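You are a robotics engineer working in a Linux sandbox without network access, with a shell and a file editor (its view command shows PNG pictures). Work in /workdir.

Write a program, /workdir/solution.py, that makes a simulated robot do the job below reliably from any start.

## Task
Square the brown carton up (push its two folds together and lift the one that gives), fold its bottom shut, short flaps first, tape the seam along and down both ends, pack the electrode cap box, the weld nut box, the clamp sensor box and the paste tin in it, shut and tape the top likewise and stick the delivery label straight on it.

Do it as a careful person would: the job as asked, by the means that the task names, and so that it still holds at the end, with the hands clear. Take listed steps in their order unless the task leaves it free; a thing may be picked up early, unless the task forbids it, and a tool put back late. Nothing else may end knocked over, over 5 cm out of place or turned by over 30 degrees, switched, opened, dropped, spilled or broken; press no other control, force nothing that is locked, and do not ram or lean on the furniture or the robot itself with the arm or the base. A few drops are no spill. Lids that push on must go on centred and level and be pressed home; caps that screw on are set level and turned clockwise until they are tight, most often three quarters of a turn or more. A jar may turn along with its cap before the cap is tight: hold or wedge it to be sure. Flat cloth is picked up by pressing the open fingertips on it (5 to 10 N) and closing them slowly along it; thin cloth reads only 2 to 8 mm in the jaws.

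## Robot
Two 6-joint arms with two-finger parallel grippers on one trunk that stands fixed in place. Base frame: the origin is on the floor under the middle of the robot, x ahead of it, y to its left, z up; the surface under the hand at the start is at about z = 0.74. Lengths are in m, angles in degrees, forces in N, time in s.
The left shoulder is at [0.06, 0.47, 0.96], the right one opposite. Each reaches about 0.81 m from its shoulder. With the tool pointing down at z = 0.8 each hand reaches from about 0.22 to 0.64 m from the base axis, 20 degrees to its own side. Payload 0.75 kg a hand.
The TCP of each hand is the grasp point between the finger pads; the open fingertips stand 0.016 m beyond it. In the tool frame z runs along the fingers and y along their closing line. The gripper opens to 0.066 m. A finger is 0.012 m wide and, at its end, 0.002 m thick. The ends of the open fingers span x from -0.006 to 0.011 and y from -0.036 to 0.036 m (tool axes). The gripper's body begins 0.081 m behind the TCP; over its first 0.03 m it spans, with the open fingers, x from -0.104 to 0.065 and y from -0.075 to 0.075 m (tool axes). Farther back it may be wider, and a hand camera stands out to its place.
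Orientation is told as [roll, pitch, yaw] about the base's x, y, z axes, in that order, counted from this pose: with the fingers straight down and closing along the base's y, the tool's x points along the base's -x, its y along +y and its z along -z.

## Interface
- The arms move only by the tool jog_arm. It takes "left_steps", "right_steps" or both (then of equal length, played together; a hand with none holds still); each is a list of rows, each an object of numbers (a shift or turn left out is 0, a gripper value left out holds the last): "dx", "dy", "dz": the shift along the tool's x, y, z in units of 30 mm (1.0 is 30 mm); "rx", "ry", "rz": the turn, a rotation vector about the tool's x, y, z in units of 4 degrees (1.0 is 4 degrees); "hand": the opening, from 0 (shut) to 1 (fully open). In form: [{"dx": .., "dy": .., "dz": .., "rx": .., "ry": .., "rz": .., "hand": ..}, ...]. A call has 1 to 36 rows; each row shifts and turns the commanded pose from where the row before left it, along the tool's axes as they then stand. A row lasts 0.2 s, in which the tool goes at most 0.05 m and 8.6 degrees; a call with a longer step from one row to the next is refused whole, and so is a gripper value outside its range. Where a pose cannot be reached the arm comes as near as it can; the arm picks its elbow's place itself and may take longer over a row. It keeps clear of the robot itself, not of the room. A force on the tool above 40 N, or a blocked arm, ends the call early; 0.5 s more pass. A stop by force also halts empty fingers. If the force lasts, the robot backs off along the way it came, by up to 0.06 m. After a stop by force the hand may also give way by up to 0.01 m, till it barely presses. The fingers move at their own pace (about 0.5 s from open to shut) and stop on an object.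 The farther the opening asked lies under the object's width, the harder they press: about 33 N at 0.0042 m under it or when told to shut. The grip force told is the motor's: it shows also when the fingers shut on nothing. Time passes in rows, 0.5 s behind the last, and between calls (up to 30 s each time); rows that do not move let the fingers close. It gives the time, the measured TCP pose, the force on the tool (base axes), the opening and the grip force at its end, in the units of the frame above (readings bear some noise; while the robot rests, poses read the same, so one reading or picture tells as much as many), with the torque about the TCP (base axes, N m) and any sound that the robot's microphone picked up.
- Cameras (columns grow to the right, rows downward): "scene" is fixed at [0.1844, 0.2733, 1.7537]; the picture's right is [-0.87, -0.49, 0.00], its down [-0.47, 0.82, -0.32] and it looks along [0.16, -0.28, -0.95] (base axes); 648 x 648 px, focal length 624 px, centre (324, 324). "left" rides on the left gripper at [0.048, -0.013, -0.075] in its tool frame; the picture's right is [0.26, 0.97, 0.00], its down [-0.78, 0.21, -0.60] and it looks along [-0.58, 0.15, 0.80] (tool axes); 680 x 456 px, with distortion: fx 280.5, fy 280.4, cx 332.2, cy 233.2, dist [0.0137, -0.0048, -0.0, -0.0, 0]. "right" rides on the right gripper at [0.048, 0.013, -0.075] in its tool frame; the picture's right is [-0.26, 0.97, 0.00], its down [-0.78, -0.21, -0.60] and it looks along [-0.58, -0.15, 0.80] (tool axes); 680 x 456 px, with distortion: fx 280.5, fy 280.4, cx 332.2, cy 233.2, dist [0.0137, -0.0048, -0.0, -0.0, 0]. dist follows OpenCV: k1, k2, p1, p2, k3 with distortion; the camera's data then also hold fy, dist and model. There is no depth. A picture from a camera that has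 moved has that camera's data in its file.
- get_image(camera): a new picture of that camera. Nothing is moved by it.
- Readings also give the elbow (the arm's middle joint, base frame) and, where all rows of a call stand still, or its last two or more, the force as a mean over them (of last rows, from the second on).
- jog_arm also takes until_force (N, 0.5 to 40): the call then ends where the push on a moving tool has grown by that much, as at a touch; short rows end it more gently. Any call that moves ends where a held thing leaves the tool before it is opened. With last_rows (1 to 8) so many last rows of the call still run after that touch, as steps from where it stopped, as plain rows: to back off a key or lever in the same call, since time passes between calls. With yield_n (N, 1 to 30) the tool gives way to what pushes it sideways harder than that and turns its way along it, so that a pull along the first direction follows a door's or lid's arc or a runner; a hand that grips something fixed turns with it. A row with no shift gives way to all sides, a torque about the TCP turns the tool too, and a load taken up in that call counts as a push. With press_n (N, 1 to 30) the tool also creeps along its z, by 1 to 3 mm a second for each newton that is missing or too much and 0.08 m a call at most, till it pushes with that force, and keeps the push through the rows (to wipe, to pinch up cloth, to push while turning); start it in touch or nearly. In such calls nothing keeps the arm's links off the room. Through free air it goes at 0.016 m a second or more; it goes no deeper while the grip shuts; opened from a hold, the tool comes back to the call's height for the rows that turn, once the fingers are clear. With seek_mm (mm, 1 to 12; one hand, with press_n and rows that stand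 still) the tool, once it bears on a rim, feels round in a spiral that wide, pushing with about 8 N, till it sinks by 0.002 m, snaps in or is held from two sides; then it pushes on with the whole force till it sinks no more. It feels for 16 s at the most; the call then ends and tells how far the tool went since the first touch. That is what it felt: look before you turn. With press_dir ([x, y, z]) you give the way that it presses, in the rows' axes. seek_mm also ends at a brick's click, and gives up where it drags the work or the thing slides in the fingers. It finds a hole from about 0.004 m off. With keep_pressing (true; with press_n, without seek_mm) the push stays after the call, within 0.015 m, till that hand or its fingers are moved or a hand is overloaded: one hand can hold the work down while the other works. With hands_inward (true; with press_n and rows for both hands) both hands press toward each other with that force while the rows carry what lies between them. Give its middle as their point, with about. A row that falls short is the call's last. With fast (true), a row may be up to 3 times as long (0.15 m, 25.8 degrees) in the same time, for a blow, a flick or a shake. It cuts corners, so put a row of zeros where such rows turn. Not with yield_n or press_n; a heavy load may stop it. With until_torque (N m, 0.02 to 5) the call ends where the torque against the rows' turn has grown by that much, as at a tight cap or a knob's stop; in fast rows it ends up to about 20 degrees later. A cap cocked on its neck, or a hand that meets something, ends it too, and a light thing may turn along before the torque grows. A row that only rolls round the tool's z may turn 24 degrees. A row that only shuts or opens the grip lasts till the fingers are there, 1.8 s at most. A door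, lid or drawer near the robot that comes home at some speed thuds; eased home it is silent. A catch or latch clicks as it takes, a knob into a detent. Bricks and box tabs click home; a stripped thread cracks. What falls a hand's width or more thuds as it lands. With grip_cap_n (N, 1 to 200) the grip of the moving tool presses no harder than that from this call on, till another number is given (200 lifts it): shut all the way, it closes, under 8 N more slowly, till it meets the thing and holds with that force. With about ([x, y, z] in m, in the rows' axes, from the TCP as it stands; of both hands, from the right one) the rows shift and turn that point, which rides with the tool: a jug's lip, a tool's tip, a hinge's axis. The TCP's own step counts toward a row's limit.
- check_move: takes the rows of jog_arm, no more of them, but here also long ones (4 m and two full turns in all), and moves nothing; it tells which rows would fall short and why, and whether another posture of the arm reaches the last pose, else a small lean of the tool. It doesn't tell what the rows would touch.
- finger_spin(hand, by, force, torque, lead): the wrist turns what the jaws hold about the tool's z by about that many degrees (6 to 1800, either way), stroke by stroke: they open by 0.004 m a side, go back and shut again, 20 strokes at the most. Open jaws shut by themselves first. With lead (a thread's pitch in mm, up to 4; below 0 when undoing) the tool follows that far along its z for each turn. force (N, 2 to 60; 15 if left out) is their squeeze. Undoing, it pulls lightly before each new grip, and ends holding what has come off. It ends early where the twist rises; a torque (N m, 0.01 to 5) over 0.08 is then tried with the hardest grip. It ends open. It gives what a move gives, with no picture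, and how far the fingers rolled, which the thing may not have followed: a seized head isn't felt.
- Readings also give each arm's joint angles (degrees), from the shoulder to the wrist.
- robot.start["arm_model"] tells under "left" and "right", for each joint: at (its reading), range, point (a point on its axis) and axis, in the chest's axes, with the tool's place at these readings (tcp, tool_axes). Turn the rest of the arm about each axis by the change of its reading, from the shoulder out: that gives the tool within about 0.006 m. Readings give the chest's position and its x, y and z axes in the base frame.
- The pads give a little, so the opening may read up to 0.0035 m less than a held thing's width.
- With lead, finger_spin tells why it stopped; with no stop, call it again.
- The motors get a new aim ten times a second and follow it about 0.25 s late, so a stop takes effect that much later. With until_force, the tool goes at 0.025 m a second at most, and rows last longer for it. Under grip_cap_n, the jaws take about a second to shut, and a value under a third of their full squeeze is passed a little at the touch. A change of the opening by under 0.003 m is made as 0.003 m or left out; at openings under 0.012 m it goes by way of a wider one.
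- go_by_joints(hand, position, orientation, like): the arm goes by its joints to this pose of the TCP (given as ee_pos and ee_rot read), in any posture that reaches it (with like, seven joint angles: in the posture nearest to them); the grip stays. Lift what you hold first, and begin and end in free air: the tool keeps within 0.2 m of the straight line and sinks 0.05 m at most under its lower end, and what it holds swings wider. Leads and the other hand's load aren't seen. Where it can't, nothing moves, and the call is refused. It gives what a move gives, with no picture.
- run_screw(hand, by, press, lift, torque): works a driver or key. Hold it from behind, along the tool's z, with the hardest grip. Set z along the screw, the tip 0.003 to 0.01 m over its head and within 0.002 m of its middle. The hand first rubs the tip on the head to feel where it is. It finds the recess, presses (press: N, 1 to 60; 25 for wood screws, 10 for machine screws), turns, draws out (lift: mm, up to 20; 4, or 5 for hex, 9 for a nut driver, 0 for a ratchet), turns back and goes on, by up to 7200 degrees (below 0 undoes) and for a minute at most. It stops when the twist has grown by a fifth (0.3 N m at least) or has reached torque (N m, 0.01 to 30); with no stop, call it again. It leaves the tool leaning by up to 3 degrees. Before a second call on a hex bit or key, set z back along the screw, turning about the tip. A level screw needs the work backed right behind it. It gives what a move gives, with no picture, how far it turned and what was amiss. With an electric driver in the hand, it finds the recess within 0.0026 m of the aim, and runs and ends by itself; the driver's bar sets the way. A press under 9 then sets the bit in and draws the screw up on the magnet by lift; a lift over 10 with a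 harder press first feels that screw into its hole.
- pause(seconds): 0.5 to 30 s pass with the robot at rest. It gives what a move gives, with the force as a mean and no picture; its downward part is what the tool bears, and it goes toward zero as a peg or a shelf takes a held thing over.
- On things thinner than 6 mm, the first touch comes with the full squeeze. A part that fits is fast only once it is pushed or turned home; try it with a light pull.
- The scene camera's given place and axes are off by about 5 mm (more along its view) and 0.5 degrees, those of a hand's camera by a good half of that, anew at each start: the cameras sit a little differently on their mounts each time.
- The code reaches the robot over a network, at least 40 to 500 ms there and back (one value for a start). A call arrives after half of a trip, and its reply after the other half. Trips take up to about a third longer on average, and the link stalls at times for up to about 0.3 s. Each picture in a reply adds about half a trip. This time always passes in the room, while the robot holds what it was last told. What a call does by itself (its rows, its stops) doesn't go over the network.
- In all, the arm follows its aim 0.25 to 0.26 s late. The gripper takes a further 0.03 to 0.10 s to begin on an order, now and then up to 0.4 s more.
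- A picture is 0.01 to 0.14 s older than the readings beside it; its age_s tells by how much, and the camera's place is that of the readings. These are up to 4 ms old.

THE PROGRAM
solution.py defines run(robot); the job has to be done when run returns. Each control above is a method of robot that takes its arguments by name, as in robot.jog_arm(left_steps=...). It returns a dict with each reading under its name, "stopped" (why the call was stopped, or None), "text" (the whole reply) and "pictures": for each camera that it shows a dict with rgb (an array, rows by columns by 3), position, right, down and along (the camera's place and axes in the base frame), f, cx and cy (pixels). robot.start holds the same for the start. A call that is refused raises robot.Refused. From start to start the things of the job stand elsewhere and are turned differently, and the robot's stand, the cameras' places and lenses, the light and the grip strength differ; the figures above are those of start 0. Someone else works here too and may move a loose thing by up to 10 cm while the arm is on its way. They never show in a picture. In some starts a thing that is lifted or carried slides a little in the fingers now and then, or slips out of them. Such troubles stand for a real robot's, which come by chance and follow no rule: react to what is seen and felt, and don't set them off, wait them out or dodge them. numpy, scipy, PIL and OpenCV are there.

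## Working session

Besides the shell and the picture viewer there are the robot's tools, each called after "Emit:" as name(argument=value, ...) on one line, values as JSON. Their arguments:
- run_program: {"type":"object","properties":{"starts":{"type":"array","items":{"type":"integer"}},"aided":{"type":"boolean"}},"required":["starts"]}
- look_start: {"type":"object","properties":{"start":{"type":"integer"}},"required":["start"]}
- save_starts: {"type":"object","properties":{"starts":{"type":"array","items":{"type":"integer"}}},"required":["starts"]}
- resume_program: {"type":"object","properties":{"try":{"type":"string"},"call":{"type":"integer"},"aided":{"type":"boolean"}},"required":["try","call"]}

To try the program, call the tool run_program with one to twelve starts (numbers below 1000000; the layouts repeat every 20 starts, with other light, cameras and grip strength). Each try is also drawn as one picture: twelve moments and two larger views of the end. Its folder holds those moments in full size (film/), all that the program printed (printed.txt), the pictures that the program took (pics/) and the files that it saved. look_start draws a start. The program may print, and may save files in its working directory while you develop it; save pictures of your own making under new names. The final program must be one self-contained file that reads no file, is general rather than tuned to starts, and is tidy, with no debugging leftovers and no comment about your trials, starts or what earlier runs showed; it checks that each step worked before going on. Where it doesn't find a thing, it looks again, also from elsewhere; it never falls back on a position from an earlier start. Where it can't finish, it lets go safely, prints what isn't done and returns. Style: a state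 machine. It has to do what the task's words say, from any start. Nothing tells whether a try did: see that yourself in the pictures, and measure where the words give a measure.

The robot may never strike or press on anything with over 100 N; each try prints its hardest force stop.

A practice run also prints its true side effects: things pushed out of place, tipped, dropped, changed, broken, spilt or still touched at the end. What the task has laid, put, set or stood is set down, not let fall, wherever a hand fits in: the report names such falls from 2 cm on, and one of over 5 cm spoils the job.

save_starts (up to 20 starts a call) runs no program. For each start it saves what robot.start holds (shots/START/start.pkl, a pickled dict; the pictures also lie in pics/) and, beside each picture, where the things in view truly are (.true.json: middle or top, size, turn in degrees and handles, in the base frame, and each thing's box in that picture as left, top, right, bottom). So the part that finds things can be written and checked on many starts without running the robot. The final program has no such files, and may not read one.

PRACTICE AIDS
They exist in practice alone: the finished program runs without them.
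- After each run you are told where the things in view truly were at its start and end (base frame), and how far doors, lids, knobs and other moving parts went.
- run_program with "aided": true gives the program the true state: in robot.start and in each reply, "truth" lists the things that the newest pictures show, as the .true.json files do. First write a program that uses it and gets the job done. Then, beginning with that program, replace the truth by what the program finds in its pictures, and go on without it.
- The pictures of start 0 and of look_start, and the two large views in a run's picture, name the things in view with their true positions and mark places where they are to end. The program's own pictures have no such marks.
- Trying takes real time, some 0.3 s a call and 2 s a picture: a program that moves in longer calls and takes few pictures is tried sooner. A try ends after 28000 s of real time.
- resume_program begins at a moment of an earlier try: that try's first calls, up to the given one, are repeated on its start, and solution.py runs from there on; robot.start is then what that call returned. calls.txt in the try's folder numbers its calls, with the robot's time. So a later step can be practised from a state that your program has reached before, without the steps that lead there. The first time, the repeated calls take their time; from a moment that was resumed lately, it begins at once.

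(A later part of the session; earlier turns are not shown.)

```bash
cd /workdir; cat src/30_views.py src/40_fit.py
```

```text
# ---------------------------------------------------------------- cameras and their calibration

CAMERAS = ("left", "right", "scene")
CAMERA_ON_TOOL = {side: Pose((0.048, s * 0.013, -0.075), axes_zx((-0.58, -s * 0.15, 0.80), vec(-s * 0.26, 0.97, 0)))
                  for side, s in SIDES.items()}
ARM_SPREAD = [1.0, 0.6, 0.6, 3.0, 2.0, 3.0] + [0.003] * 3
MOUNT_SPREAD = {camera: [0.007] * 3 + [0.6] * 3 if camera == "scene" else [0.003] * 3 + [0.3] * 3 for camera in CAMERAS}
WOBBLE = [0.0005] * 3 + [0.06] * 3


class View:
    """A picture freed of distortion. Its pose has x to the right, y downward and z along the line of sight."""

    def __init__(self, camera, picture, angles=None):
        self.camera, self.angles = camera, angles
        self.focal = vec(picture["f"], picture.get("fy", picture["f"]))
        self.centre = vec(picture["cx"], picture["cy"]) - 0.5
        self.rgb = np.ascontiguousarray(picture["rgb"])
        if "dist" in picture:
            lens = np.column_stack([np.diag([*self.focal, 0])[:, :2], [*self.centre, 1]])
            self.rgb = cv2.undistort(self.rgb, lens, np.array(picture["dist"], float))
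        self.size = np.array(self.rgb.shape[1::-1])
        self.told = self.pose = Pose(picture["position"], axes_zx(picture["along"], np.array(picture["right"])))
        self.table, self.maps = None, {}

    def correct(self, errors):
        """Allow for six joint zeros, the shift of the shoulder, and the shift and turn of the camera on its mount."""
        self.pose = self.told @ Pose(errors[9:12], turn(errors[12:]))
        if self.angles is not None:
            read, true = forward(self.camera, self.angles), forward(self.camera, self.angles + errors[:6])
            self.pose = true @ read.inverse() @ self.pose + errors[6:9]

    def depths(self, points):
        return (points - self.pose.p) @ self.pose.R[:, 2]

    def pixels(self, points):
        local = (points - self.pose.p) @ self.pose.R
        return self.centre + self.focal * local[..., :2] / np.maximum(local[..., 2:], 0.01)

    def rays(self, pixels):
        flat = (np.asarray(pixels, float) - self.centre) / self.focal
        rays = np.concatenate([flat, np.ones_like(flat[..., :1])], -1) @ self.pose.R.T
        return rays / np.linalg.norm(rays, axis=-1, keepdims=True)

    def on_level(self, pixels, z):
        """Where the pixels' rays meet the level plane at height z."""
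        rays = self.rays(pixels)
        return self.pose.p + rays * (z - self.pose.p[2]) / np.minimum(rays[..., 2:], -1e-3)

    def shows(self, pixels, border=4):
        return np.all((pixels > border) & (pixels < self.size - 1 - border), axis=-1)


def features(view):
    grey = cv2.cvtColor(view.rgb, cv2.COLOR_RGB2GRAY)
    lit = cv2.GaussianBlur(grey, (0, 0), 6) > 0.4 * np.percentile(grey, 85)
    mask = cv2.erode(lit.astype(np.uint8), np.ones((5, 5)))
    spots, looks = cv2.SIFT_create(2500, contrastThreshold=0.02).detectAndCompute(grey, mask)
    if looks is None:
        return np.zeros((0, 2)), np.zeros((0, 128), np.float32)
    return np.array([spot.pt for spot in spots]) - 0.25, np.sqrt(looks / looks.sum(1, keepdims=True))


def meeting_point(origins, rays):
    """The point nearest to some rays, and how widely they fan out."""
    across = np.eye(3) - rays[:, :, None] * rays[:, None, :]
    total = across.sum(0)
    return np.linalg.solve(total + 1e-9 * np.eye(3), np.einsum("nij,nj->i", across, origins)), np.linalg.eigvalsh(total)[0]


def landmarks(views):
    """Spots seen in several views: their places, and rows of (view, landmark, column, row) for each sighting."""
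    found = [features(view) for view in views]
    links = []
    first = np.cumsum([0] + [len(pixels) for pixels, _ in found])
    for i, j in zip(*np.triu_indices(len(views), 1)):
        if min(len(found[i][0]), len(found[j][0])) < 12:
            continue
        pairs = np.array([(a.queryIdx, a.trainIdx) for a, b in cv2.BFMatcher().knnMatch(found[i][1], found[j][1], k=2)
                          if a.distance < 0.75 * b.distance])
        if len(pairs) >= 12:
            flat = [(found[k][0][pairs[:, n]] - views[k].centre) / views[k].focal for n, k in enumerate((i, j))]
            agree = cv2.findEssentialMat(*flat, np.eye(3), cv2.RANSAC, 0.999, 1 / 280)[1]
            if agree is not None and agree.sum() >= 12:
                links += list(pairs[agree.ravel() > 0] + first[[i, j]])
    links = np.array(links, int).reshape(-1, 2)
    groups = connected_components(sparse.coo_matrix((np.ones(len(links)), links.T), shape=(first[-1],) * 2))[1]
    owners = np.repeat(np.arange(len(views)), np.diff(first))
    pixels = np.vstack([pixels for pixels, _ in found])
    places, sightings = [], []
    for group in np.flatnonzero(np.bincount(groups) >= 2):
        members = np.flatnonzero(groups == group)
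        seen = [(views[owners[m]], pixels[m]) for m in members]
        place, fan = meeting_point(np.array([v.pose.p for v, _ in seen]), np.array([v.rays(px) for v, px in seen]))
        if (len(set(owners[members])) == len(members) and fan > 0.02 and norm(place - (0.5, 0, 0.85)) < 0.7
                and all(norm(v.pixels(place) - px) < 0.15 * v.focal[0] for v, px in seen)):
            sightings += [(owners[m], len(places), *pixels[m]) for m in members]
            places.append(place)
    return np.array(places).reshape(-1, 3), np.array(sightings).reshape(-1, 4)


def adjust(views, places, sightings, pinned=()):
    """Fit the arms' errors and the cameras' mounts so that all views agree on the landmarks.

    The heights of the `pinned` landmarks are known. Sets the views' poses; gives a row of errors for each
    of CAMERAS, the landmarks' places and, for each view, how many of its sightings agree.
    """
    seer, mark = sightings[:, :2].astype(int).T
    owner = np.array([CAMERAS.index(view.camera) for view in views])
    focal, centre = np.array([v.focal for v in views])[seer], np.array([v.centre for v in views])[seer]
    loose = np.full(places.shape, 0.3)
    loose[list(pinned), 2] = 0.002
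    spread = np.concatenate([*(ARM_SPREAD + MOUNT_SPREAD[camera] for camera in CAMERAS), WOBBLE * len(views), loose.ravel()])
    state = np.zeros(len(spread))
    errors = state[:45].reshape(-1, 15)
    wobble = state[45:-places.size].reshape(-1, 6)
    drift = state[-places.size:].reshape(-1, 3)
    columns = np.hstack([15 * owner[seer, None] + np.arange(15), 45 + 6 * seer[:, None] + np.arange(6),
                         45 + wobble.size + 3 * mark[:, None] + np.arange(3)])
    for tolerance in np.geomspace(20, 0.6, 18):
        effects = np.zeros((len(views), 6, 21))
        for view, own, shaken, effect in zip(views, errors[owner], wobble, effects):
            view.correct(own + np.r_[np.zeros(9), shaken])
            effect[:, 9:] = np.tile(np.kron(np.diag([1, np.pi / 180]), view.pose.R), 2)
            if view.angles is not None:
                _, points, axes = chain(view.camera, view.angles + own[:6])
                effect[:, :6] = np.radians(np.hstack([np.cross(axes, view.pose.p - points), axes]).T)
                effect[:3, 6:9] = np.eye(3)
        axes = np.array([view.pose.R.T for view in views])[seer]
        offset = (places + drift)[mark] - np.array([view.pose.p for view in views])[seer]
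        local = np.einsum("nij,nj->ni", axes, offset)
        depth = np.maximum(local[:, 2:], 0.05)
        miss = centre + focal * local[:, :2] / depth - sightings[:, 2:]
        by_place = (axes[:, :2] - (local[:, :2] / depth)[:, :, None] * axes[:, 2:]) * (focal / depth)[:, :, None]
        by_pose = np.concatenate([-by_place, np.cross(by_place, offset[:, None])], 2)
        weight = 2 / np.sqrt(1 + (miss ** 2).sum(1) / tolerance ** 2)
        slopes = np.concatenate([by_pose @ effects[seer], by_place], 2) * weight[:, None, None]
        system = sparse.csr_matrix((slopes.ravel(), np.repeat(columns, 2, 0).ravel(), np.arange(0, slopes.size + 1, 24)),
                                   shape=(miss.size, len(state)))
        state -= spsolve((system.T @ system + sparse.diags(spread ** -2)).tocsc(),
                         system.T @ (miss * weight[:, None]).ravel() + state / spread ** 2)
    agreeing = np.linalg.norm(miss, axis=1) < 1
    sure = np.bincount(mark, agreeing) >= np.maximum(np.bincount(mark) - 1, 3)
    return errors, np.where(sure[:, None], places + drift, np.nan), np.bincount(seer, agreeing)


# ---------------------------------------------------------------- fitting shapes to pictures

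TABLE_MIDDLE = vec(0.42, -0.1)
HUES = {"card": vec(0.18, -0.19), "orange": vec(0.42, -0.36), "green": vec(-0.4, -0.16), "blue": vec(-0.35, 0.38),
        "yellow": vec(0.1, -0.55), "red": vec(0.85, 0.05), "tape": vec(0.4, -0.7)}


def tones(view):
    """Logarithms of red over green, blue over green and green for each pixel."""
    red, green, blue = cv2.split(np.log(cv2.GaussianBlur(view.rgb.astype(np.float32), (0, 0), 0.7) + 2))
    return np.dstack([red - green, blue - green, green])


def table_tone(views):
    """The tone in which a camera shows the bare table."""
    places = np.mgrid[0.2:0.62:0.015, -0.7:0.55:0.015, TABLE:TABLE + 1].reshape(3, -1).T
    seen = []
    for view in views:
        pixels = view.pixels(places)
        columns, rows = pixels[view.shows(pixels) & (view.depths(places) > 0.05)].round().astype(int).T
        seen.append(tones(view)[rows, columns])
    seen = np.vstack(seen)
    seen = seen[seen[:, 2] > np.percentile(seen[:, 2], 90) - 0.5]
    tone = np.median(seen, 0)
    for radius in (0.12, 0.06, 0.04):
        tone = np.median(seen[np.linalg.norm(seen[:, :2] - tone[:2], axis=1) < radius], 0)
    return tone


def likeness(view, colour):
    """For each pixel: 1 where it has that colour, -1 where it has not, 0 where a dark part of the robot may hide it."""
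    if colour not in view.maps:
        tone = tones(view) - view.table
        chroma, light = tone[..., :2], tone[..., 2]
        dark = (light < -0.6) & (chroma[..., 1] > -0.07) & (np.abs(chroma[..., 0]) < 0.2) | (light < -2.0)
        if colour == "white":
            table = np.exp(view.table[2] + vec(view.table[0], 0, view.table[1]))
            level = (view.rgb / table).astype(np.float32)
            like = np.clip(5 * (np.minimum(level[..., 2], 1.15 * level[..., 0]) - 1.15), -5, 1.5)
        elif colour == "gun":
            like = np.maximum(likeness(view, "red"), likeness(view, "tape"))
            like[(chroma[..., 0] > 0.4) & (chroma[..., 1] < 0.1)] = 1
        else:
            hue = HUES[colour]
            along, across = chroma @ hue / (hue @ hue), np.abs(chroma @ vec(-hue[1], hue[0])) / (hue @ hue)
            least = 0.7 if colour == "orange" else 0.5
            like = np.clip((along - least) / 0.25, -1, np.clip((0.2 + 0.25 * along - across) / 0.06, -1, 1))
            like[dark | (along > 2.6) & (colour == "card")] = 0
        view.maps[colour] = like.astype(np.float32)
    return view.maps[colour]


def sample(image, pixels):
    pixels = pixels.astype(np.float32)
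    return cv2.remap(image, pixels[..., 0], pixels[..., 1], cv2.INTER_LINEAR)


def silhouette(pieces, size):
    """A mask of the convex hulls of some sets of pixels."""
    mask = np.zeros(size[::-1], np.uint8)
    for pixels in pieces:
        cv2.fillConvexPoly(mask, cv2.convexHull(np.round(16 * np.clip(pixels, -1e4, 1e4)).astype(np.int32)), 1, shift=4)
    return mask


def search(view, colour, shape, around, radius, yaws, border=None, cell=0.0025):
    """The best match of a level shape within `radius` of a place: (x, y, yaw) and its merit, 1 at the most.

    The shape has `colour` inside, and round it another one or, if given, that of `border`.
    """
    base = np.vstack(shape(vec(*around[:2], 0)))
    height = base[:, 2].mean()

    def footprint(points):
        rays = points - view.pose.p
        return ((view.pose.p + rays * (height - view.pose.p[2]) / rays[:, 2:])[:, :2] - around[:2]) / cell

    if view.pose.p[2] < base[:, 2].max() + max(0.05, np.ptp(base[:, 2])):
        return None, -np.inf
    half = int(1.1 * np.linalg.norm(footprint(base), axis=1).max()) + 7
    steps = np.arange(-half - int(radius / cell), half + int(radius / cell) + 1) * cell
    ground = np.stack([*np.meshgrid(around[0] + steps, around[1] + steps), np.full((len(steps),) * 2, height)], -1)
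    pixels = np.where(view.depths(ground)[..., None] > 0.03, view.pixels(ground), -9)
    within = sample(likeness(view, colour), pixels)
    if colour == "white":
        within = np.clip(cv2.morphologyEx(within, cv2.MORPH_CLOSE, np.ones((3, 3))), -1, 1)
    beside = -within if border is None else sample(likeness(view, border), pixels)
    best = (None, -np.inf)
    for yaw in yaws:
        inside = silhouette([footprint(piece) + half for piece in shape(vec(*around[:2], yaw))], (2 * half + 1,) * 2)
        ring = cv2.dilate(inside, np.ones((9, 9) if border is None else (5, 5))) - inside
        merits = sum(cv2.matchTemplate(image, (part / (2 * part.sum())).astype(np.float32), cv2.TM_CCORR)
                     for image, part in ((within, inside), (beside, ring)))
        _, merit, _, (column, row) = cv2.minMaxLoc(merits)
        if merit > best[1]:
            best = (vec(*ground[row + half, column + half, :2], yaw), merit)
    return best


def outline(view, pieces):
    """Points on the outline of some convex pieces, as mixtures of their corners, and the outward normals there."""
    first = np.cumsum([0] + [len(piece) for piece in pieces])
    ahead = [i for i, piece in enumerate(pieces) if view.depths(piece).min() > 0.02]
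    corners = view.pixels(np.vstack(pieces))
    mixtures, normals = [np.zeros((0, first[-1]))], [np.zeros((0, 2))]
    for i in ahead:
        hull = first[i] + cv2.convexHull(corners[first[i]:first[i + 1]].astype(np.float32), returnPoints=False).ravel()
        for a, b in zip(hull, np.roll(hull, -1)):
            edge = corners[b] - corners[a]
            count = min(int(norm(edge) / 4 + 0.6), 60)
            mixture = np.zeros((count, first[-1]))
            mixture[:, b] = (np.arange(count) + 0.5) / max(count, 1)
            mixture[:, a] = 1 - mixture[:, b]
            mixtures.append(mixture)
            normals.append(np.tile(vec(edge[1], -edge[0]) / max(norm(edge), 1e-9), (count, 1)))
    mixtures, normals = np.vstack(mixtures), np.vstack(normals)
    pixels = view.pixels(mixtures @ np.vstack(pieces))
    mixtures, normals, pixels = (part[view.shows(pixels, 8)] for part in (mixtures, normals, pixels))
    if len(pixels):
        mask = silhouette([corners[first[i]:first[i + 1]] for i in ahead], view.size)
        free = ~sample(mask, pixels[:, None] + normals[:, None] * vec(2, 4, 6)[:, None]).any(1)
        mixtures, normals = mixtures[free], normals[free]
    return mixtures, normals


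def edge_offsets(like, pixels, normals, reach):
    """How far along each normal the nearest strong step from 1 to -1 lies, and whether there is one."""
    steps = np.arange(-np.ceil(reach.max()) - 4, np.ceil(reach.max()) + 4.1, 0.5)
    profiles = sample(like, pixels[:, None] + normals[:, None] * steps[:, None])
    kernel = np.r_[np.ones(5), 0, -np.ones(5)] / 5
    drops = cv2.filter2D(profiles, -1, kernel[None].astype(np.float32))
    peaks = (drops >= np.roll(drops, 1, 1)) & (drops >= np.roll(drops, -1, 1)) & (drops > 1.1)
    peaks &= np.abs(steps) <= reach[:, None]
    best = np.argmax(peaks * (drops + 1 - np.abs(steps) / reach[:, None]), 1)
    near = np.maximum(drops - 0.8 * drops[np.arange(len(best)), best, None], 0) * (np.abs(steps - steps[best, None]) < 2)
    return (near * steps).sum(1) / np.maximum(near.sum(1), 1e-9), peaks.any(1)


def fit(views, colour, shape, guess, spread, reach=0.015):
    """Adjust a shape's values till its outline lies on the edges in the views.

    `shape(values)` gives convex pieces as arrays of corners; `spread` tells how far each value may be off.
    Gives the values and, for each view, the share of the unhidden outline that agrees.
    """
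    guess, spread = np.array(guess, float), np.array(spread, float)
    change, shares = np.zeros(len(guess)), np.zeros(len(views))
    for limit in np.geomspace(reach, 0.003, 6):
        values = guess + spread * change
        pieces = shape(values)
        corners = np.vstack(pieces)
        moved = [np.vstack(shape(values + 0.01 * step)) for step in np.diag(spread)]
        slopes, misses = [np.zeros((0, len(guess)))], [np.zeros(0)]
        for i, view in enumerate(views):
            mixtures, normals = outline(view, pieces)
            shares[i] = 0
            if len(normals) < 8:
                continue
            like = likeness(view, colour)
            pixels = view.pixels(mixtures @ corners)
            scale = view.depths(mixtures @ corners) / view.focal[0]
            offsets, found = edge_offsets(like, pixels, normals, np.maximum(limit / scale, 2))
            sides = sample(like, pixels[:, None] + normals[:, None] * vec(-3, 3)[:, None])
            shares[i] = found.sum() / max(np.sum(found | (np.abs(sides).min(1) > 0.3)), len(found) / 3)
            if shares[i] > 0.4:
                slope = [((view.pixels(mixtures @ shifted) - pixels) * normals).sum(1) for shifted in moved]
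                slopes.append((100 * np.array(slope) * scale).T[found])
                misses.append((offsets * scale)[found])
        slopes, misses, step = np.vstack(slopes), np.concatenate(misses), np.zeros(len(guess))
        for _ in range(6):
            weights = 1 / (0.002 ** 2 + (limit / 4) ** 2) / (1 + ((misses - slopes @ step) / (limit / 3)) ** 2)
            step = np.linalg.solve(slopes.T * weights @ slopes + np.eye(len(guess)), slopes.T * weights @ misses - change)
        change += step
    return guess + spread * change, shares


def locate(views, colour, shape, known, yaws, least, border=None, reach=0.006):
    """(x, y, yaw) of a level shape, at the place that the views bear out best; None if they do not show it.

    A shape with a `known` place is looked for there first, and then round about it.
    """
    if known is not None:
        place, shares = fit(views, colour, shape, known, (0.01, 0.01, 8), reach)
        if shares.max() > 0.8:
            return place
    best = (0.6, None)
    for view in views:
        guess, merit = search(view, colour, shape, *((TABLE_MIDDLE, 0.6) if known is None else (known, 0.16)), yaws, border)
        if merit > least / 2:
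            guess, merit = search(view, colour, shape, guess, np.ptp(np.vstack(shape(guess)), axis=0).max() / 2, yaws, border)
        if merit > least:
            place, shares = fit(views, colour, shape, guess, (0.01, 0.01, 8), reach)
            best = max(best, (shares[shares > 0.55].sum(), place), key=lambda found: found[0])
        if best[0] > 0.75 * min(len(views), 4):
            break
    return best[1]
```

```bash
cd /workdir; cat src/50_ways.py src/60_bench.py src/65_hands.py
```

```text
# ---------------------------------------------------------------- the hands' ways

def leaning(side, tilt, spin=0.0):
    """Tool axes that point `tilt` degrees from straight down toward the other arm, closing along x till spun."""
    s = SIDES[side]
    return axes_zx((0, s * sind(tilt), -cosd(tilt)), vec(0, -s * cosd(tilt), -sind(tilt))) @ turn(spin * Z)


def opening_way(side, carton, goal, pitch, along):
    """Squeeze the lying carton's two folds, swing the right one up and drag its underside to `goal` on the way."""
    tip = vec(0.011 if pitch < 0 else 0.0025, 0, 0.016)
    start, underside = carton.spread, carton.underside()

    def key(angle, force, gap=0.0, height=0.0, pace=0.008):
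        frame = underside.toward(goal, np.interp(angle, (max(start, 37), max(start + 1, 75)), (0, 1)))
        upper = vec(along, -LENGTH / 2 - WIDTH * cosd(angle), 0.0035 + WIDTH * sind(angle))
        lower = vec(along, LENGTH / 2, 0.0035)
        push = SIDES[side] * force * unit(lower - upper)
        if side == "left":
            point, roll = lower + (0, 0.003 + gap, -0.003), np.interp(angle, (60, 90), (-30, -42))
            push = push - 0.15 * force * Z
        else:
            point, roll = upper - (0, 0.005 + gap, 0.0105), 10 - 0.15 * angle
        return Key(frame @ tool_at(point + height * Z, from_euler((roll, pitch, 0)), tip), 0, frame.R @ push, pace)

    angles, forces = (8, 12, 16, 22, 30, 37, 45, 55, 65, 75, 83, 90), (15, 12, 9, 7, 5, 4, 4, 4, 4, 3, 3, 3)
    keys = [key(start, 0, 0.02, 0.07), key(start, 0, 0.014, pace=0.012), key(start, 0, pace=0.004)]
    keys += [key(start, np.interp(start, angles, forces))] * 2
    return keys + [key(angle, force) for angle, force in zip(angles, forces) if angle > start]


def creasing_way(underside, pitch, along, farthest=135):
    """The right hand bears on the lying carton's upper right fold and rocks it past square, so that it stays square."""
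    def key(angle, press, off=0.0):
        radial = vec(0, -cosd(angle), sind(angle))
        fold = vec(along, -LENGTH / 2 - 0.002 - off, 0.0055 + off) + WIDTH * radial
        return Key(underside @ tool_at(fold, from_euler((-30, pitch, 0)), vec(0.0025, 0.005, 0.0013)), 0, -press * underside.R @ radial, 0.008)

    return ([key(93, 0), key(96, 5)] + [key(angle, 5) for angle in np.linspace(105, farthest, 4)]
            + [key(angle, 0) for angle in np.linspace(farthest, 88, 5)] + [key(88, 0, 0.03)])


def carrying_way(side, start, end, contact, roll, spin):
    """Pinch the carton between its end walls, lift it, roll it about its length and set it down.

    `start` and `end` are the level poses of its middle, `contact` is where the hands bear, counted from
    there. The left hand is a pivot; the right one turns the carton with its two open fingers.
    """
    s = SIDES[side]

    def key(middle, rolled=0.0, force=14.0, gap=0.002, pace=0.012):
        point = turn(rolled * Y) @ contact - s * (LENGTH / 2 + CARD / 2 + gap) * Y
        if side == "left" or not roll:
            R, opening = leaning(side, 50, spin), 0
        else:
            R, opening = turn((spin + rolled) * Y) @ leaning(side, 90 - 12 * cosd(spin + rolled)), 0.055
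        return Key(middle @ tool_at(point, R), opening, s * force * middle.R[:, 1], pace)

    height = 0.95 if roll else start.p[2] + 0.025
    lifted, above = (Pose((*pose.p[:2], height), pose.R) for pose in (start, end))
    turning = lifted.toward(above, 0.5) if not roll else Pose((max(end.p[0], 0.36), *above.p[1:]), start.toward(end, 0.5).R)
    keys = [key(start, force=0, gap=0.025), key(start, force=0, pace=0.006), key(start), key(start), key(lifted)]
    keys += [key(turning, rolled) for rolled in np.linspace(0, roll, 1 + abs(roll) // 30)]
    return keys + [key(above, roll), key(end + 0.012 * Z, roll), key(end + -0.001 * Z, roll, pace=0.005),
                   key(end, roll, 0), key(end, roll, 0, 0.025, 0.006)]


def short_flap_way(side, carton, tilt):
    """Fold a short flap in with one finger, then roll the hand so that the other brings the front flap over it."""
    s = SIDES[side]
    wall = carton.flap(1, side, 0) @ Pose(R=turn(s * 90 * Z))

    def key(angle, spin=0, opening=FULL_OPENING, gap=0.004, inward=0, down=0, out=0.0, pace=0.015):
        radius = np.interp(angle, (0, 90), (0.05, 0.035))
        tip = vec(-0.034, s * (radius * sind(angle) - gap * cosd(angle) - out), radius * cosd(angle) + gap * sind(angle) + 0.4 * out)
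        pose = Pose(wall(tip), carton.pose.R @ leaning(side, tilt, s * spin)) @ Pose((0, s * (opening / 2 + 0.001), -0.016))
        return Key(pose, opening, wall.R @ vec(0, s * inward, -down), pace)

    keys = [key(0, gap=0.03), key(0, gap=0.008, pace=0.01)]
    keys += [key(angle, inward=np.interp(angle, (0, 42, 98), (0, 4, 0)), down=6 * angle / 98) for angle in range(7, 99, 7)]
    keys += [key(98, spin, gap=0.002, down=6) for spin in (30, 60, 90)]
    keys += [key(98, 90, opening, gap=0.002, down=6) for opening in (0.028, 0.028, FULL_OPENING)]
    return keys + [key(90, 90, gap=0.006), key(90, 90, gap=0.006, out=0.09, pace=0.01)]


def back_flap_way(carton, slant):
    """The right hand takes the back flap by its edge, swings it most of the way down and slips off it."""
    def key(angle, opening, out=0.0, down=0):
        flap = carton.flap(1, "back", angle)
        ahead = cosd(slant) * flap.R[:, 1] - sind(slant) * flap.R[:, 2]
        return Key(Pose(flap(0, -0.115, 0.066) - out * ahead, axes_zy(ahead, flap.R[:, 0])), opening, -down * Z, 0.012)

    start = min(carton.flaps[2], 70)
    return ([key(start, 0.04, 0.05), key(start, 0.04)] + [key(angle, 0, down=4) for angle in np.linspace(start, 75, 7)[1:]]
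            + [key(75, 0.012, 0.05)])


def front_flap_way(carton, tilt):
    """The left hand swings the front flap down, then holds both long flaps shut with a finger on each."""
    R = carton.pose.R @ leaning("left", tilt)

    def key(angle, gap=0.004, down=0):
        tip = carton.flap(1, "front", angle)(gap, -0.085, np.interp(angle, (35, 75), (0.068, 0.056)))
        return Key(tool_at(tip, R, vec(0, -0.034, 0.016)), FULL_OPENING, -down * Z, 0.01)

    start = min(carton.flaps[0], 45) - 4
    keys = [key(start, 0.025)] + [key(angle, down=down) for angle, down in zip(np.linspace(start, 75, 8), np.linspace(1, 8, 8))]
    return keys + [Key(tool_at(carton.pose(0, 0.085, HALF_HEIGHT + 0.002), R), FULL_OPENING, -18 * Z, 0.004)]


def steadying_way(carton, across, along, tilt, bearing, spin):
    """The left hand bears on a long flap, clear of the seam."""
    R = carton.pose.R @ turn(bearing * Z) @ leaning("left", tilt, spin)
    return [Key(tool_at(carton.pose(across, along, HALF_HEIGHT + height), R), 0, -down * Z, pace)
            for height, down, pace in ((0.03, 0, 0.01), (0.002, 0, 0.008), (0.002, 18, 0.008))]


def taping_way(carton, grip, near=-35, far=58):
    """The tape gun's way up the right end and along the seam to the middle, and on from there and down the left end.

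    `grip` is the tool's pose in the gun's axes.
    """
    def key(y, z, lean, push=(0, 0), pace=0.008):
        gun = Pose(R=axes_zx(-X, vec(0, -sind(lean), -cosd(lean))))
        return Key(carton.pose @ Pose((0, y, z)) @ gun @ Pose(-ROLLER) @ grip, None, carton.pose.R @ vec(0, *push), pace)

    end, top, low = HALF_LENGTH + ROLLER_RADIUS, HALF_HEIGHT + ROLLER_RADIUS, HALF_HEIGHT - 0.055
    corner = [(HALF_LENGTH + 0.018 * cosd(angle), HALF_HEIGHT + 0.018 * sind(angle)) for angle in (15, 45, 75)]
    first = [key(-end - 0.03, low + 0.01, near), key(-end, low, near, pace=0.006), key(-end, low, near, (7, 0)),
             key(-end, HALF_HEIGHT - 0.008, near, (7, 0), 0.005)]
    first += [key(-y, z, lean, pace=0.004) for (y, z), lean in zip(corner, np.linspace(near, -5, 5)[1:4])]
    first += [key(-HALF_LENGTH + 0.008, top, -5, (1, -8), 0.004), key(0, top, -5, (1, -8))]
    second = [key(HALF_LENGTH - 0.008, top, -5, (1, -8))]
    second += [key(y, z, lean, pace=0.004) for (y, z), lean in zip(corner[::-1], np.linspace(-5, far, 5)[1:4])]
    second += [key(end, HALF_HEIGHT - 0.008, far, (-8, 0), 0.004), key(end, low, far, (-8, 0), 0.005), key(end, low, far),
               key(end + 0.035, low + 0.01, 45), key(end + 0.06, low + 0.05, 25), key(end + 0.06, top + 0.04, 0, pace=0.015)]
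    return first, second


def lowering_way(pose, opening, height=0.08):
    """Come straight down to a pose."""
    return [Key(pose + height * Z, opening), Key(pose + 0.02 * Z, opening, pace=0.012), Key(pose, opening, pace=0.005)]


def packing_way(carton, item, grip, spin, lean):
    """Lower an item into its corner of the carton, with the hand leaning toward the middle."""
    across, along = item.slot
    _, width, height = item.size
    R = turn(-across * 19 * Y) @ turn(along * lean * X) @ turn(spin * Z)
    rest = vec(across * 0.039, along * 0.052, 2 * CARD - HALF_HEIGHT + (np.abs(R[2]) @ item.size) / 2)
    return [Key(carton.pose @ Pose(rest * (inward, inward, 1) + rise * Z, R) @ grip, None, pace=pace)
            for inward, rise, pace in ((0.5, 0.21, 0.015), (0.85, 0.09, 0.012), (1, 0.015, 0.01), (1, 0, 0.004))]


# ---------------------------------------------------------------- what lies on the bench

class Bench:
    """What the cameras have shown of the things on the table."""

    def __init__(self, robot, arms):
        self.robot, self.arms = robot, arms
        self.errors, self.tones = {}, {}
        self.carton = self.gun = self.label = None
        self.items = packing_list()
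        self.fixtures, self.feeder, self.doubts = [BACK_WALL], [], []

    def picture(self, camera):
        picture = self.robot.get_image(camera=camera)["pictures"][camera]
        view = View(camera, picture, self.arms[camera].angles if camera in SIDES else None)
        if self.errors:
            view.correct(self.errors[camera])
            view.table = self.tones[camera]
        return view

    def pictures(self, *cameras):
        return [self.picture(camera) for camera in ("scene", *cameras)]

    def calibrate(self, views):
        """Find the errors of the arms and cameras from overlapping views. Gives the landmarks seen."""
        places, sightings = landmarks(views)
        if len(places) < 100:
            raise Failed("the pictures have too little in common")
        errors, places, agreeing = adjust(views, places, sightings)
        self.errors = dict(zip(CAMERAS, errors))
        for camera in CAMERAS:
            own = [view for view in views if view.camera == camera]
            self.tones[camera] = table_tone(own)
            for view in own:
                view.table = self.tones[camera]
        for side in SIDES:
            self.arms[side].recalibrate(self.errors[side][:6], self.errors[side][6:9])
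        return places[~np.isnan(places[:, 0])]

    def things(self, *without):
        """The solids of all that stands on the table."""
        solids = self.fixtures + self.feeder
        if "items" not in without:
            solids += [item.solid() for item in self.items if item.pose and item not in without]
        if self.carton and "carton" not in without:
            solids += self.carton.solids()
        if self.gun and "gun" not in without:
            solids += [part.moved(self.gun) for part in GUN_PARTS]
        if self.label and "label" not in without:
            solids.append(Solid(self.label, LABEL_SIZE))
        return solids

    def find_leaflet(self, spots):
        """The leaning leaflet, as the plane on which most of the high landmarks lie."""
        spots = spots[(spots[:, 2] > TABLE + 0.09) & (spots[:, 2] < TABLE + 0.28) & (spots[:, 0] > 0.4) & (spots[:, 1] < 0.15)]
        best = (0, None, None)
        for yaw in range(-30, 31, 2):
            R = turn(yaw * Z) @ turn(LEAFLET_LEAN * Y)
            local = (spots - TABLE * Z) @ R
            near = np.abs(local[:, 0] - local[:, :1]) < 0.005
            if len(spots) and near.sum(1).max() > best[0]:
                best = (near.sum(1).max(), R, local[near[near.sum(1).argmax()]])
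        count, R, local = best
        if count < 15:
            return False
        depth, (low, high) = np.median(local[:, 0]), np.percentile(local[:, 1], (2, 98))
        slack = max(LEAFLET_WIDTH - (high - low), 0.02) * 0.6
        foot = Pose(TABLE * Z + level((0, 0, 0), heading(R[:, 0]))(depth / cosd(LEAFLET_LEAN) * X), R)
        self.fixtures.append(span((0, 0.2), (low - slack, high + slack), (0, LEAFLET_HEIGHT)).moved(foot))
        return True

    def find_item(self, item, views):
        place = locate(views, "white", item.label, place_of(item.pose), [0] if item.round else range(0, 180, 10), 0.1, item.colour)
        if place is not None:
            item.pose = item.resting(place)
        return place is not None

    def find_gun(self, views):
        place = locate(views, "red", lambda place: gun_pieces(gun_resting(place)), place_of(self.gun), range(0, 360, 8), 0.5, reach=0.012)
        if place is not None:
            self.gun = gun_resting(place)
        return place is not None

    def find_label(self, views):
        place = locate(views, "white", lambda place: [Solid(label_resting(place), LABEL_SIZE).corners()], place_of(self.label),
                       range(-90, 90, 6), 0.6)
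        if place is not None:
            self.label = label_resting(place)
            self.feeder = [FEEDER.moved(self.label)]
        return place is not None

    def find_flat_carton(self, views):
        flat = Carton((0, 0, 0), lying=True, spread=FLAT)
        place = locate(views, "card", lambda place: flat.changed(place=place).pieces(), self.carton and self.carton.place,
                       range(-60, 61, 4), 0.5, reach=0.012)
        if place is not None:
            self.carton = flat.changed(place=place)
        return place is not None

    def expect(self, carton, *otherwise):
        """Note how the carton should be after a move, and how else it may be till it is seen again."""
        self.carton, self.doubts = carton, list(otherwise)

    def find_carton(self, views):
        def fitted(carton, place):
            def shaped(values):
                return carton.changed(place=values[:3], spread=values[3], flaps=values[4:])

            doubt = [0.01, 0.01, 4, 0.5 if carton.sealed else 6] + [2 if carton.lying else 8] * 4
            values, shares = fit(views, "card", lambda values: shaped(values).pieces(), [*place, carton.spread, *carton.flaps], doubt, 0.02)
            return np.sort(shares)[-2:].mean(), shaped(values)

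        def searched(carton):
            yaws = carton.place[2] + np.arange(-40, 41, 5)
            place, _ = search(views[0], "card", lambda place: carton.changed(place=place).pieces(), carton.place, 0.16, yaws, cell=0.004)
            return carton.place if place is None else place

        share, carton = fitted(self.carton, self.carton.place)
        if share < 0.85:
            others = [fitted(guess, searched(guess)) for guess in [self.carton] + self.doubts]
            share, carton = max([(share, carton)] + others, key=lambda found: found[0])
        if share > 0.6:
            self.expect(carton)
        return share > 0.6

    def find_grip(self, views, grip):
        """The right tool's pose in the axes of the gun that it holds, which was `grip`; None if the views do not show it."""
        def shifted(values):
            return grip @ Pose(values[:3], turn(values[3:]))

        tool = self.arms.right.pose
        values, shares = fit(views, "gun", lambda values: gun_pieces(tool @ shifted(values).inverse(), True), np.zeros(6),
                             (0.005, 0.002, 0.003, 1, 5, 1.5), 0.02)
        return shifted(values) if shares.max() > 0.6 else None


# ---------------------------------------------------------------- planning and looking

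PARK = vec(-55, -42, 122, 0, 80, 0)


class Way:
    """A hand's keys, with how well the arm gets through them, its joint path, and what was chosen for it."""

    def __init__(self, side, keys=(), choice=None, merit=-np.inf, path=None):
        self.side, self.keys, self.choice, self.merit, self.path = side, keys, choice, merit, path

    def moved(self, shift):
        keys = [Key(shift @ key.pose, key.opening, shift.R @ key.push, key.pace) for key in self.keys]
        return Way(self.side, keys, self.choice, self.merit, self.path)


def first_good(options, merit=lambda option: option.merit, good=0.8):
    """The first option that is good enough, else the best one."""
    best = None
    for option in options:
        if best is None or merit(option) > merit(best):
            best = option
        if merit(best) > good:
            break
    return best


def least_merit(ways):
    return min(way.merit for way in ways)


class Hands:
    """Chooses the hands' ways among the things on the bench, and takes hands and cameras where they are needed."""

    def __init__(self, robot):
        self.arms = Arms(robot)
        self.bench = Bench(robot, self.arms)

    def choose(self, side, make, choices, clear, touched=(), good=0.8, holding=None):
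        """The way `make(choice)` for the first of the choices that the arm manages well, else for the best.

        `holding` tells what the hand will hold by then, if not what it holds now.
        """
        clear, touched = Crowd(clear), Crowd(list(touched) + FURNITURE)
        arm, best = copy.copy(self.arms[side]), Way(side)
        if holding:
            arm.load, arm.width = holding, holding.width
        for choice in choices:
            keys = make(choice)
            merit, path = arm.rehearse(keys, clear, touched, best.merit)
            if merit > best.merit:
                best = Way(side, keys, choice, merit, path)
            if merit > good:
                break
        return best

    def enter(self, *ways):
        """Take the hands to where their ways begin."""
        for way in ways:
            if way.merit < 0:
                raise Failed(f"the {way.side} hand cannot get at its work")
        for way in ways:
            self.arms.travel(way.side, way.path[0], self.bench.things(), way.keys[0].opening)

    def follow(self, *ways):
        self.arms.follow(**{way.side: way.keys for way in ways})

    def shift(self, side, shift, opening=None):
        """Move a hand straight by so much, no longer pushing."""
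        self.arms.follow(**{side: [Key(self.arms[side].goal + shift, opening, pace=0.012)]})

    def watch(self, side, target, offset):
        """Take a hand's camera to about `offset` from the target, with the target clear of the fingers."""
        arm, things = self.arms[side], self.bench.things()
        crowd = Crowd(things + FURNITURE + self.arms[other(side)].solids())
        toward = unit((shoulder(side) - target - offset) * (1, 1, 0))
        options = []
        for detour in (0 * Z, 0.06 * Z, 0.06 * toward, 0.06 * toward + 0.07 * Z, 0.14 * toward, 0.14 * toward + 0.1 * Z, 0.24 * toward):
            eye = target + offset + detour
            for roll in range(0, 360, 15):
                camera = Pose(eye, axes_zx(target - eye, vec(1, 0.2, 0.1)) @ turn(roll * Z) @ turn(-20 * X))
                q = arm.reach(camera @ CAMERA_ON_TOOL[side].inverse())
                if q is not None and comfort(q) > 0.6:
                    options.append((norm((q - arm.q) * (1, 1, 1, 0.6, 0.6, 0.4)) + 1000 * norm(detour), q))
        for _, q in sorted(options, key=lambda option: option[0]):
            if arm.clearance(q, crowd, FULL_OPENING) > 0.035:
                return self.arms.travel(side, q, things, FULL_OPENING)
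        self.park(side)

    def park(self, side):
        self.arms.travel(side, PARK, self.bench.things(), FULL_OPENING)

    def look_round(self, name, find, target, *sides):
        """Find a thing near the target with the scene camera and these hands' cameras, from one place after another."""
        for bearing, distance, height in ((0, 0.28, 0.22), (30, 0.2, 0.3), (-30, 0.3, 0.28)):
            for side in sides:
                self.watch(side, target, turn(SIDES[side] * (bearing - 100) * Z) @ vec(distance, 0, height))
            if find(self.bench.pictures(*sides)):
                return
        raise Failed(f"the {name} is not to be seen")

    def approach(self, name, find, where, plan):
        """Take the hands to the ways that `plan` gives, and give these once the thing is seen to be still there."""
        confirmed = False
        for _ in range(4):
            ways, before = plan(), where()
            sides = [way.side for way in ways]
            self.enter(*ways)
            seen = find(self.bench.pictures(*sides))
            if confirmed and not seen:
                return ways
            if not seen:
                self.look_round(name, find, before.p, *sides)
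            distance, angle = before.gap(where())
            confirmed = distance < 0.012 and angle < 6
            if confirmed and seen:
                return [way.moved(where() @ before.inverse()) for way in ways]
        raise Failed(f"the {name} does not stay in its place")
```

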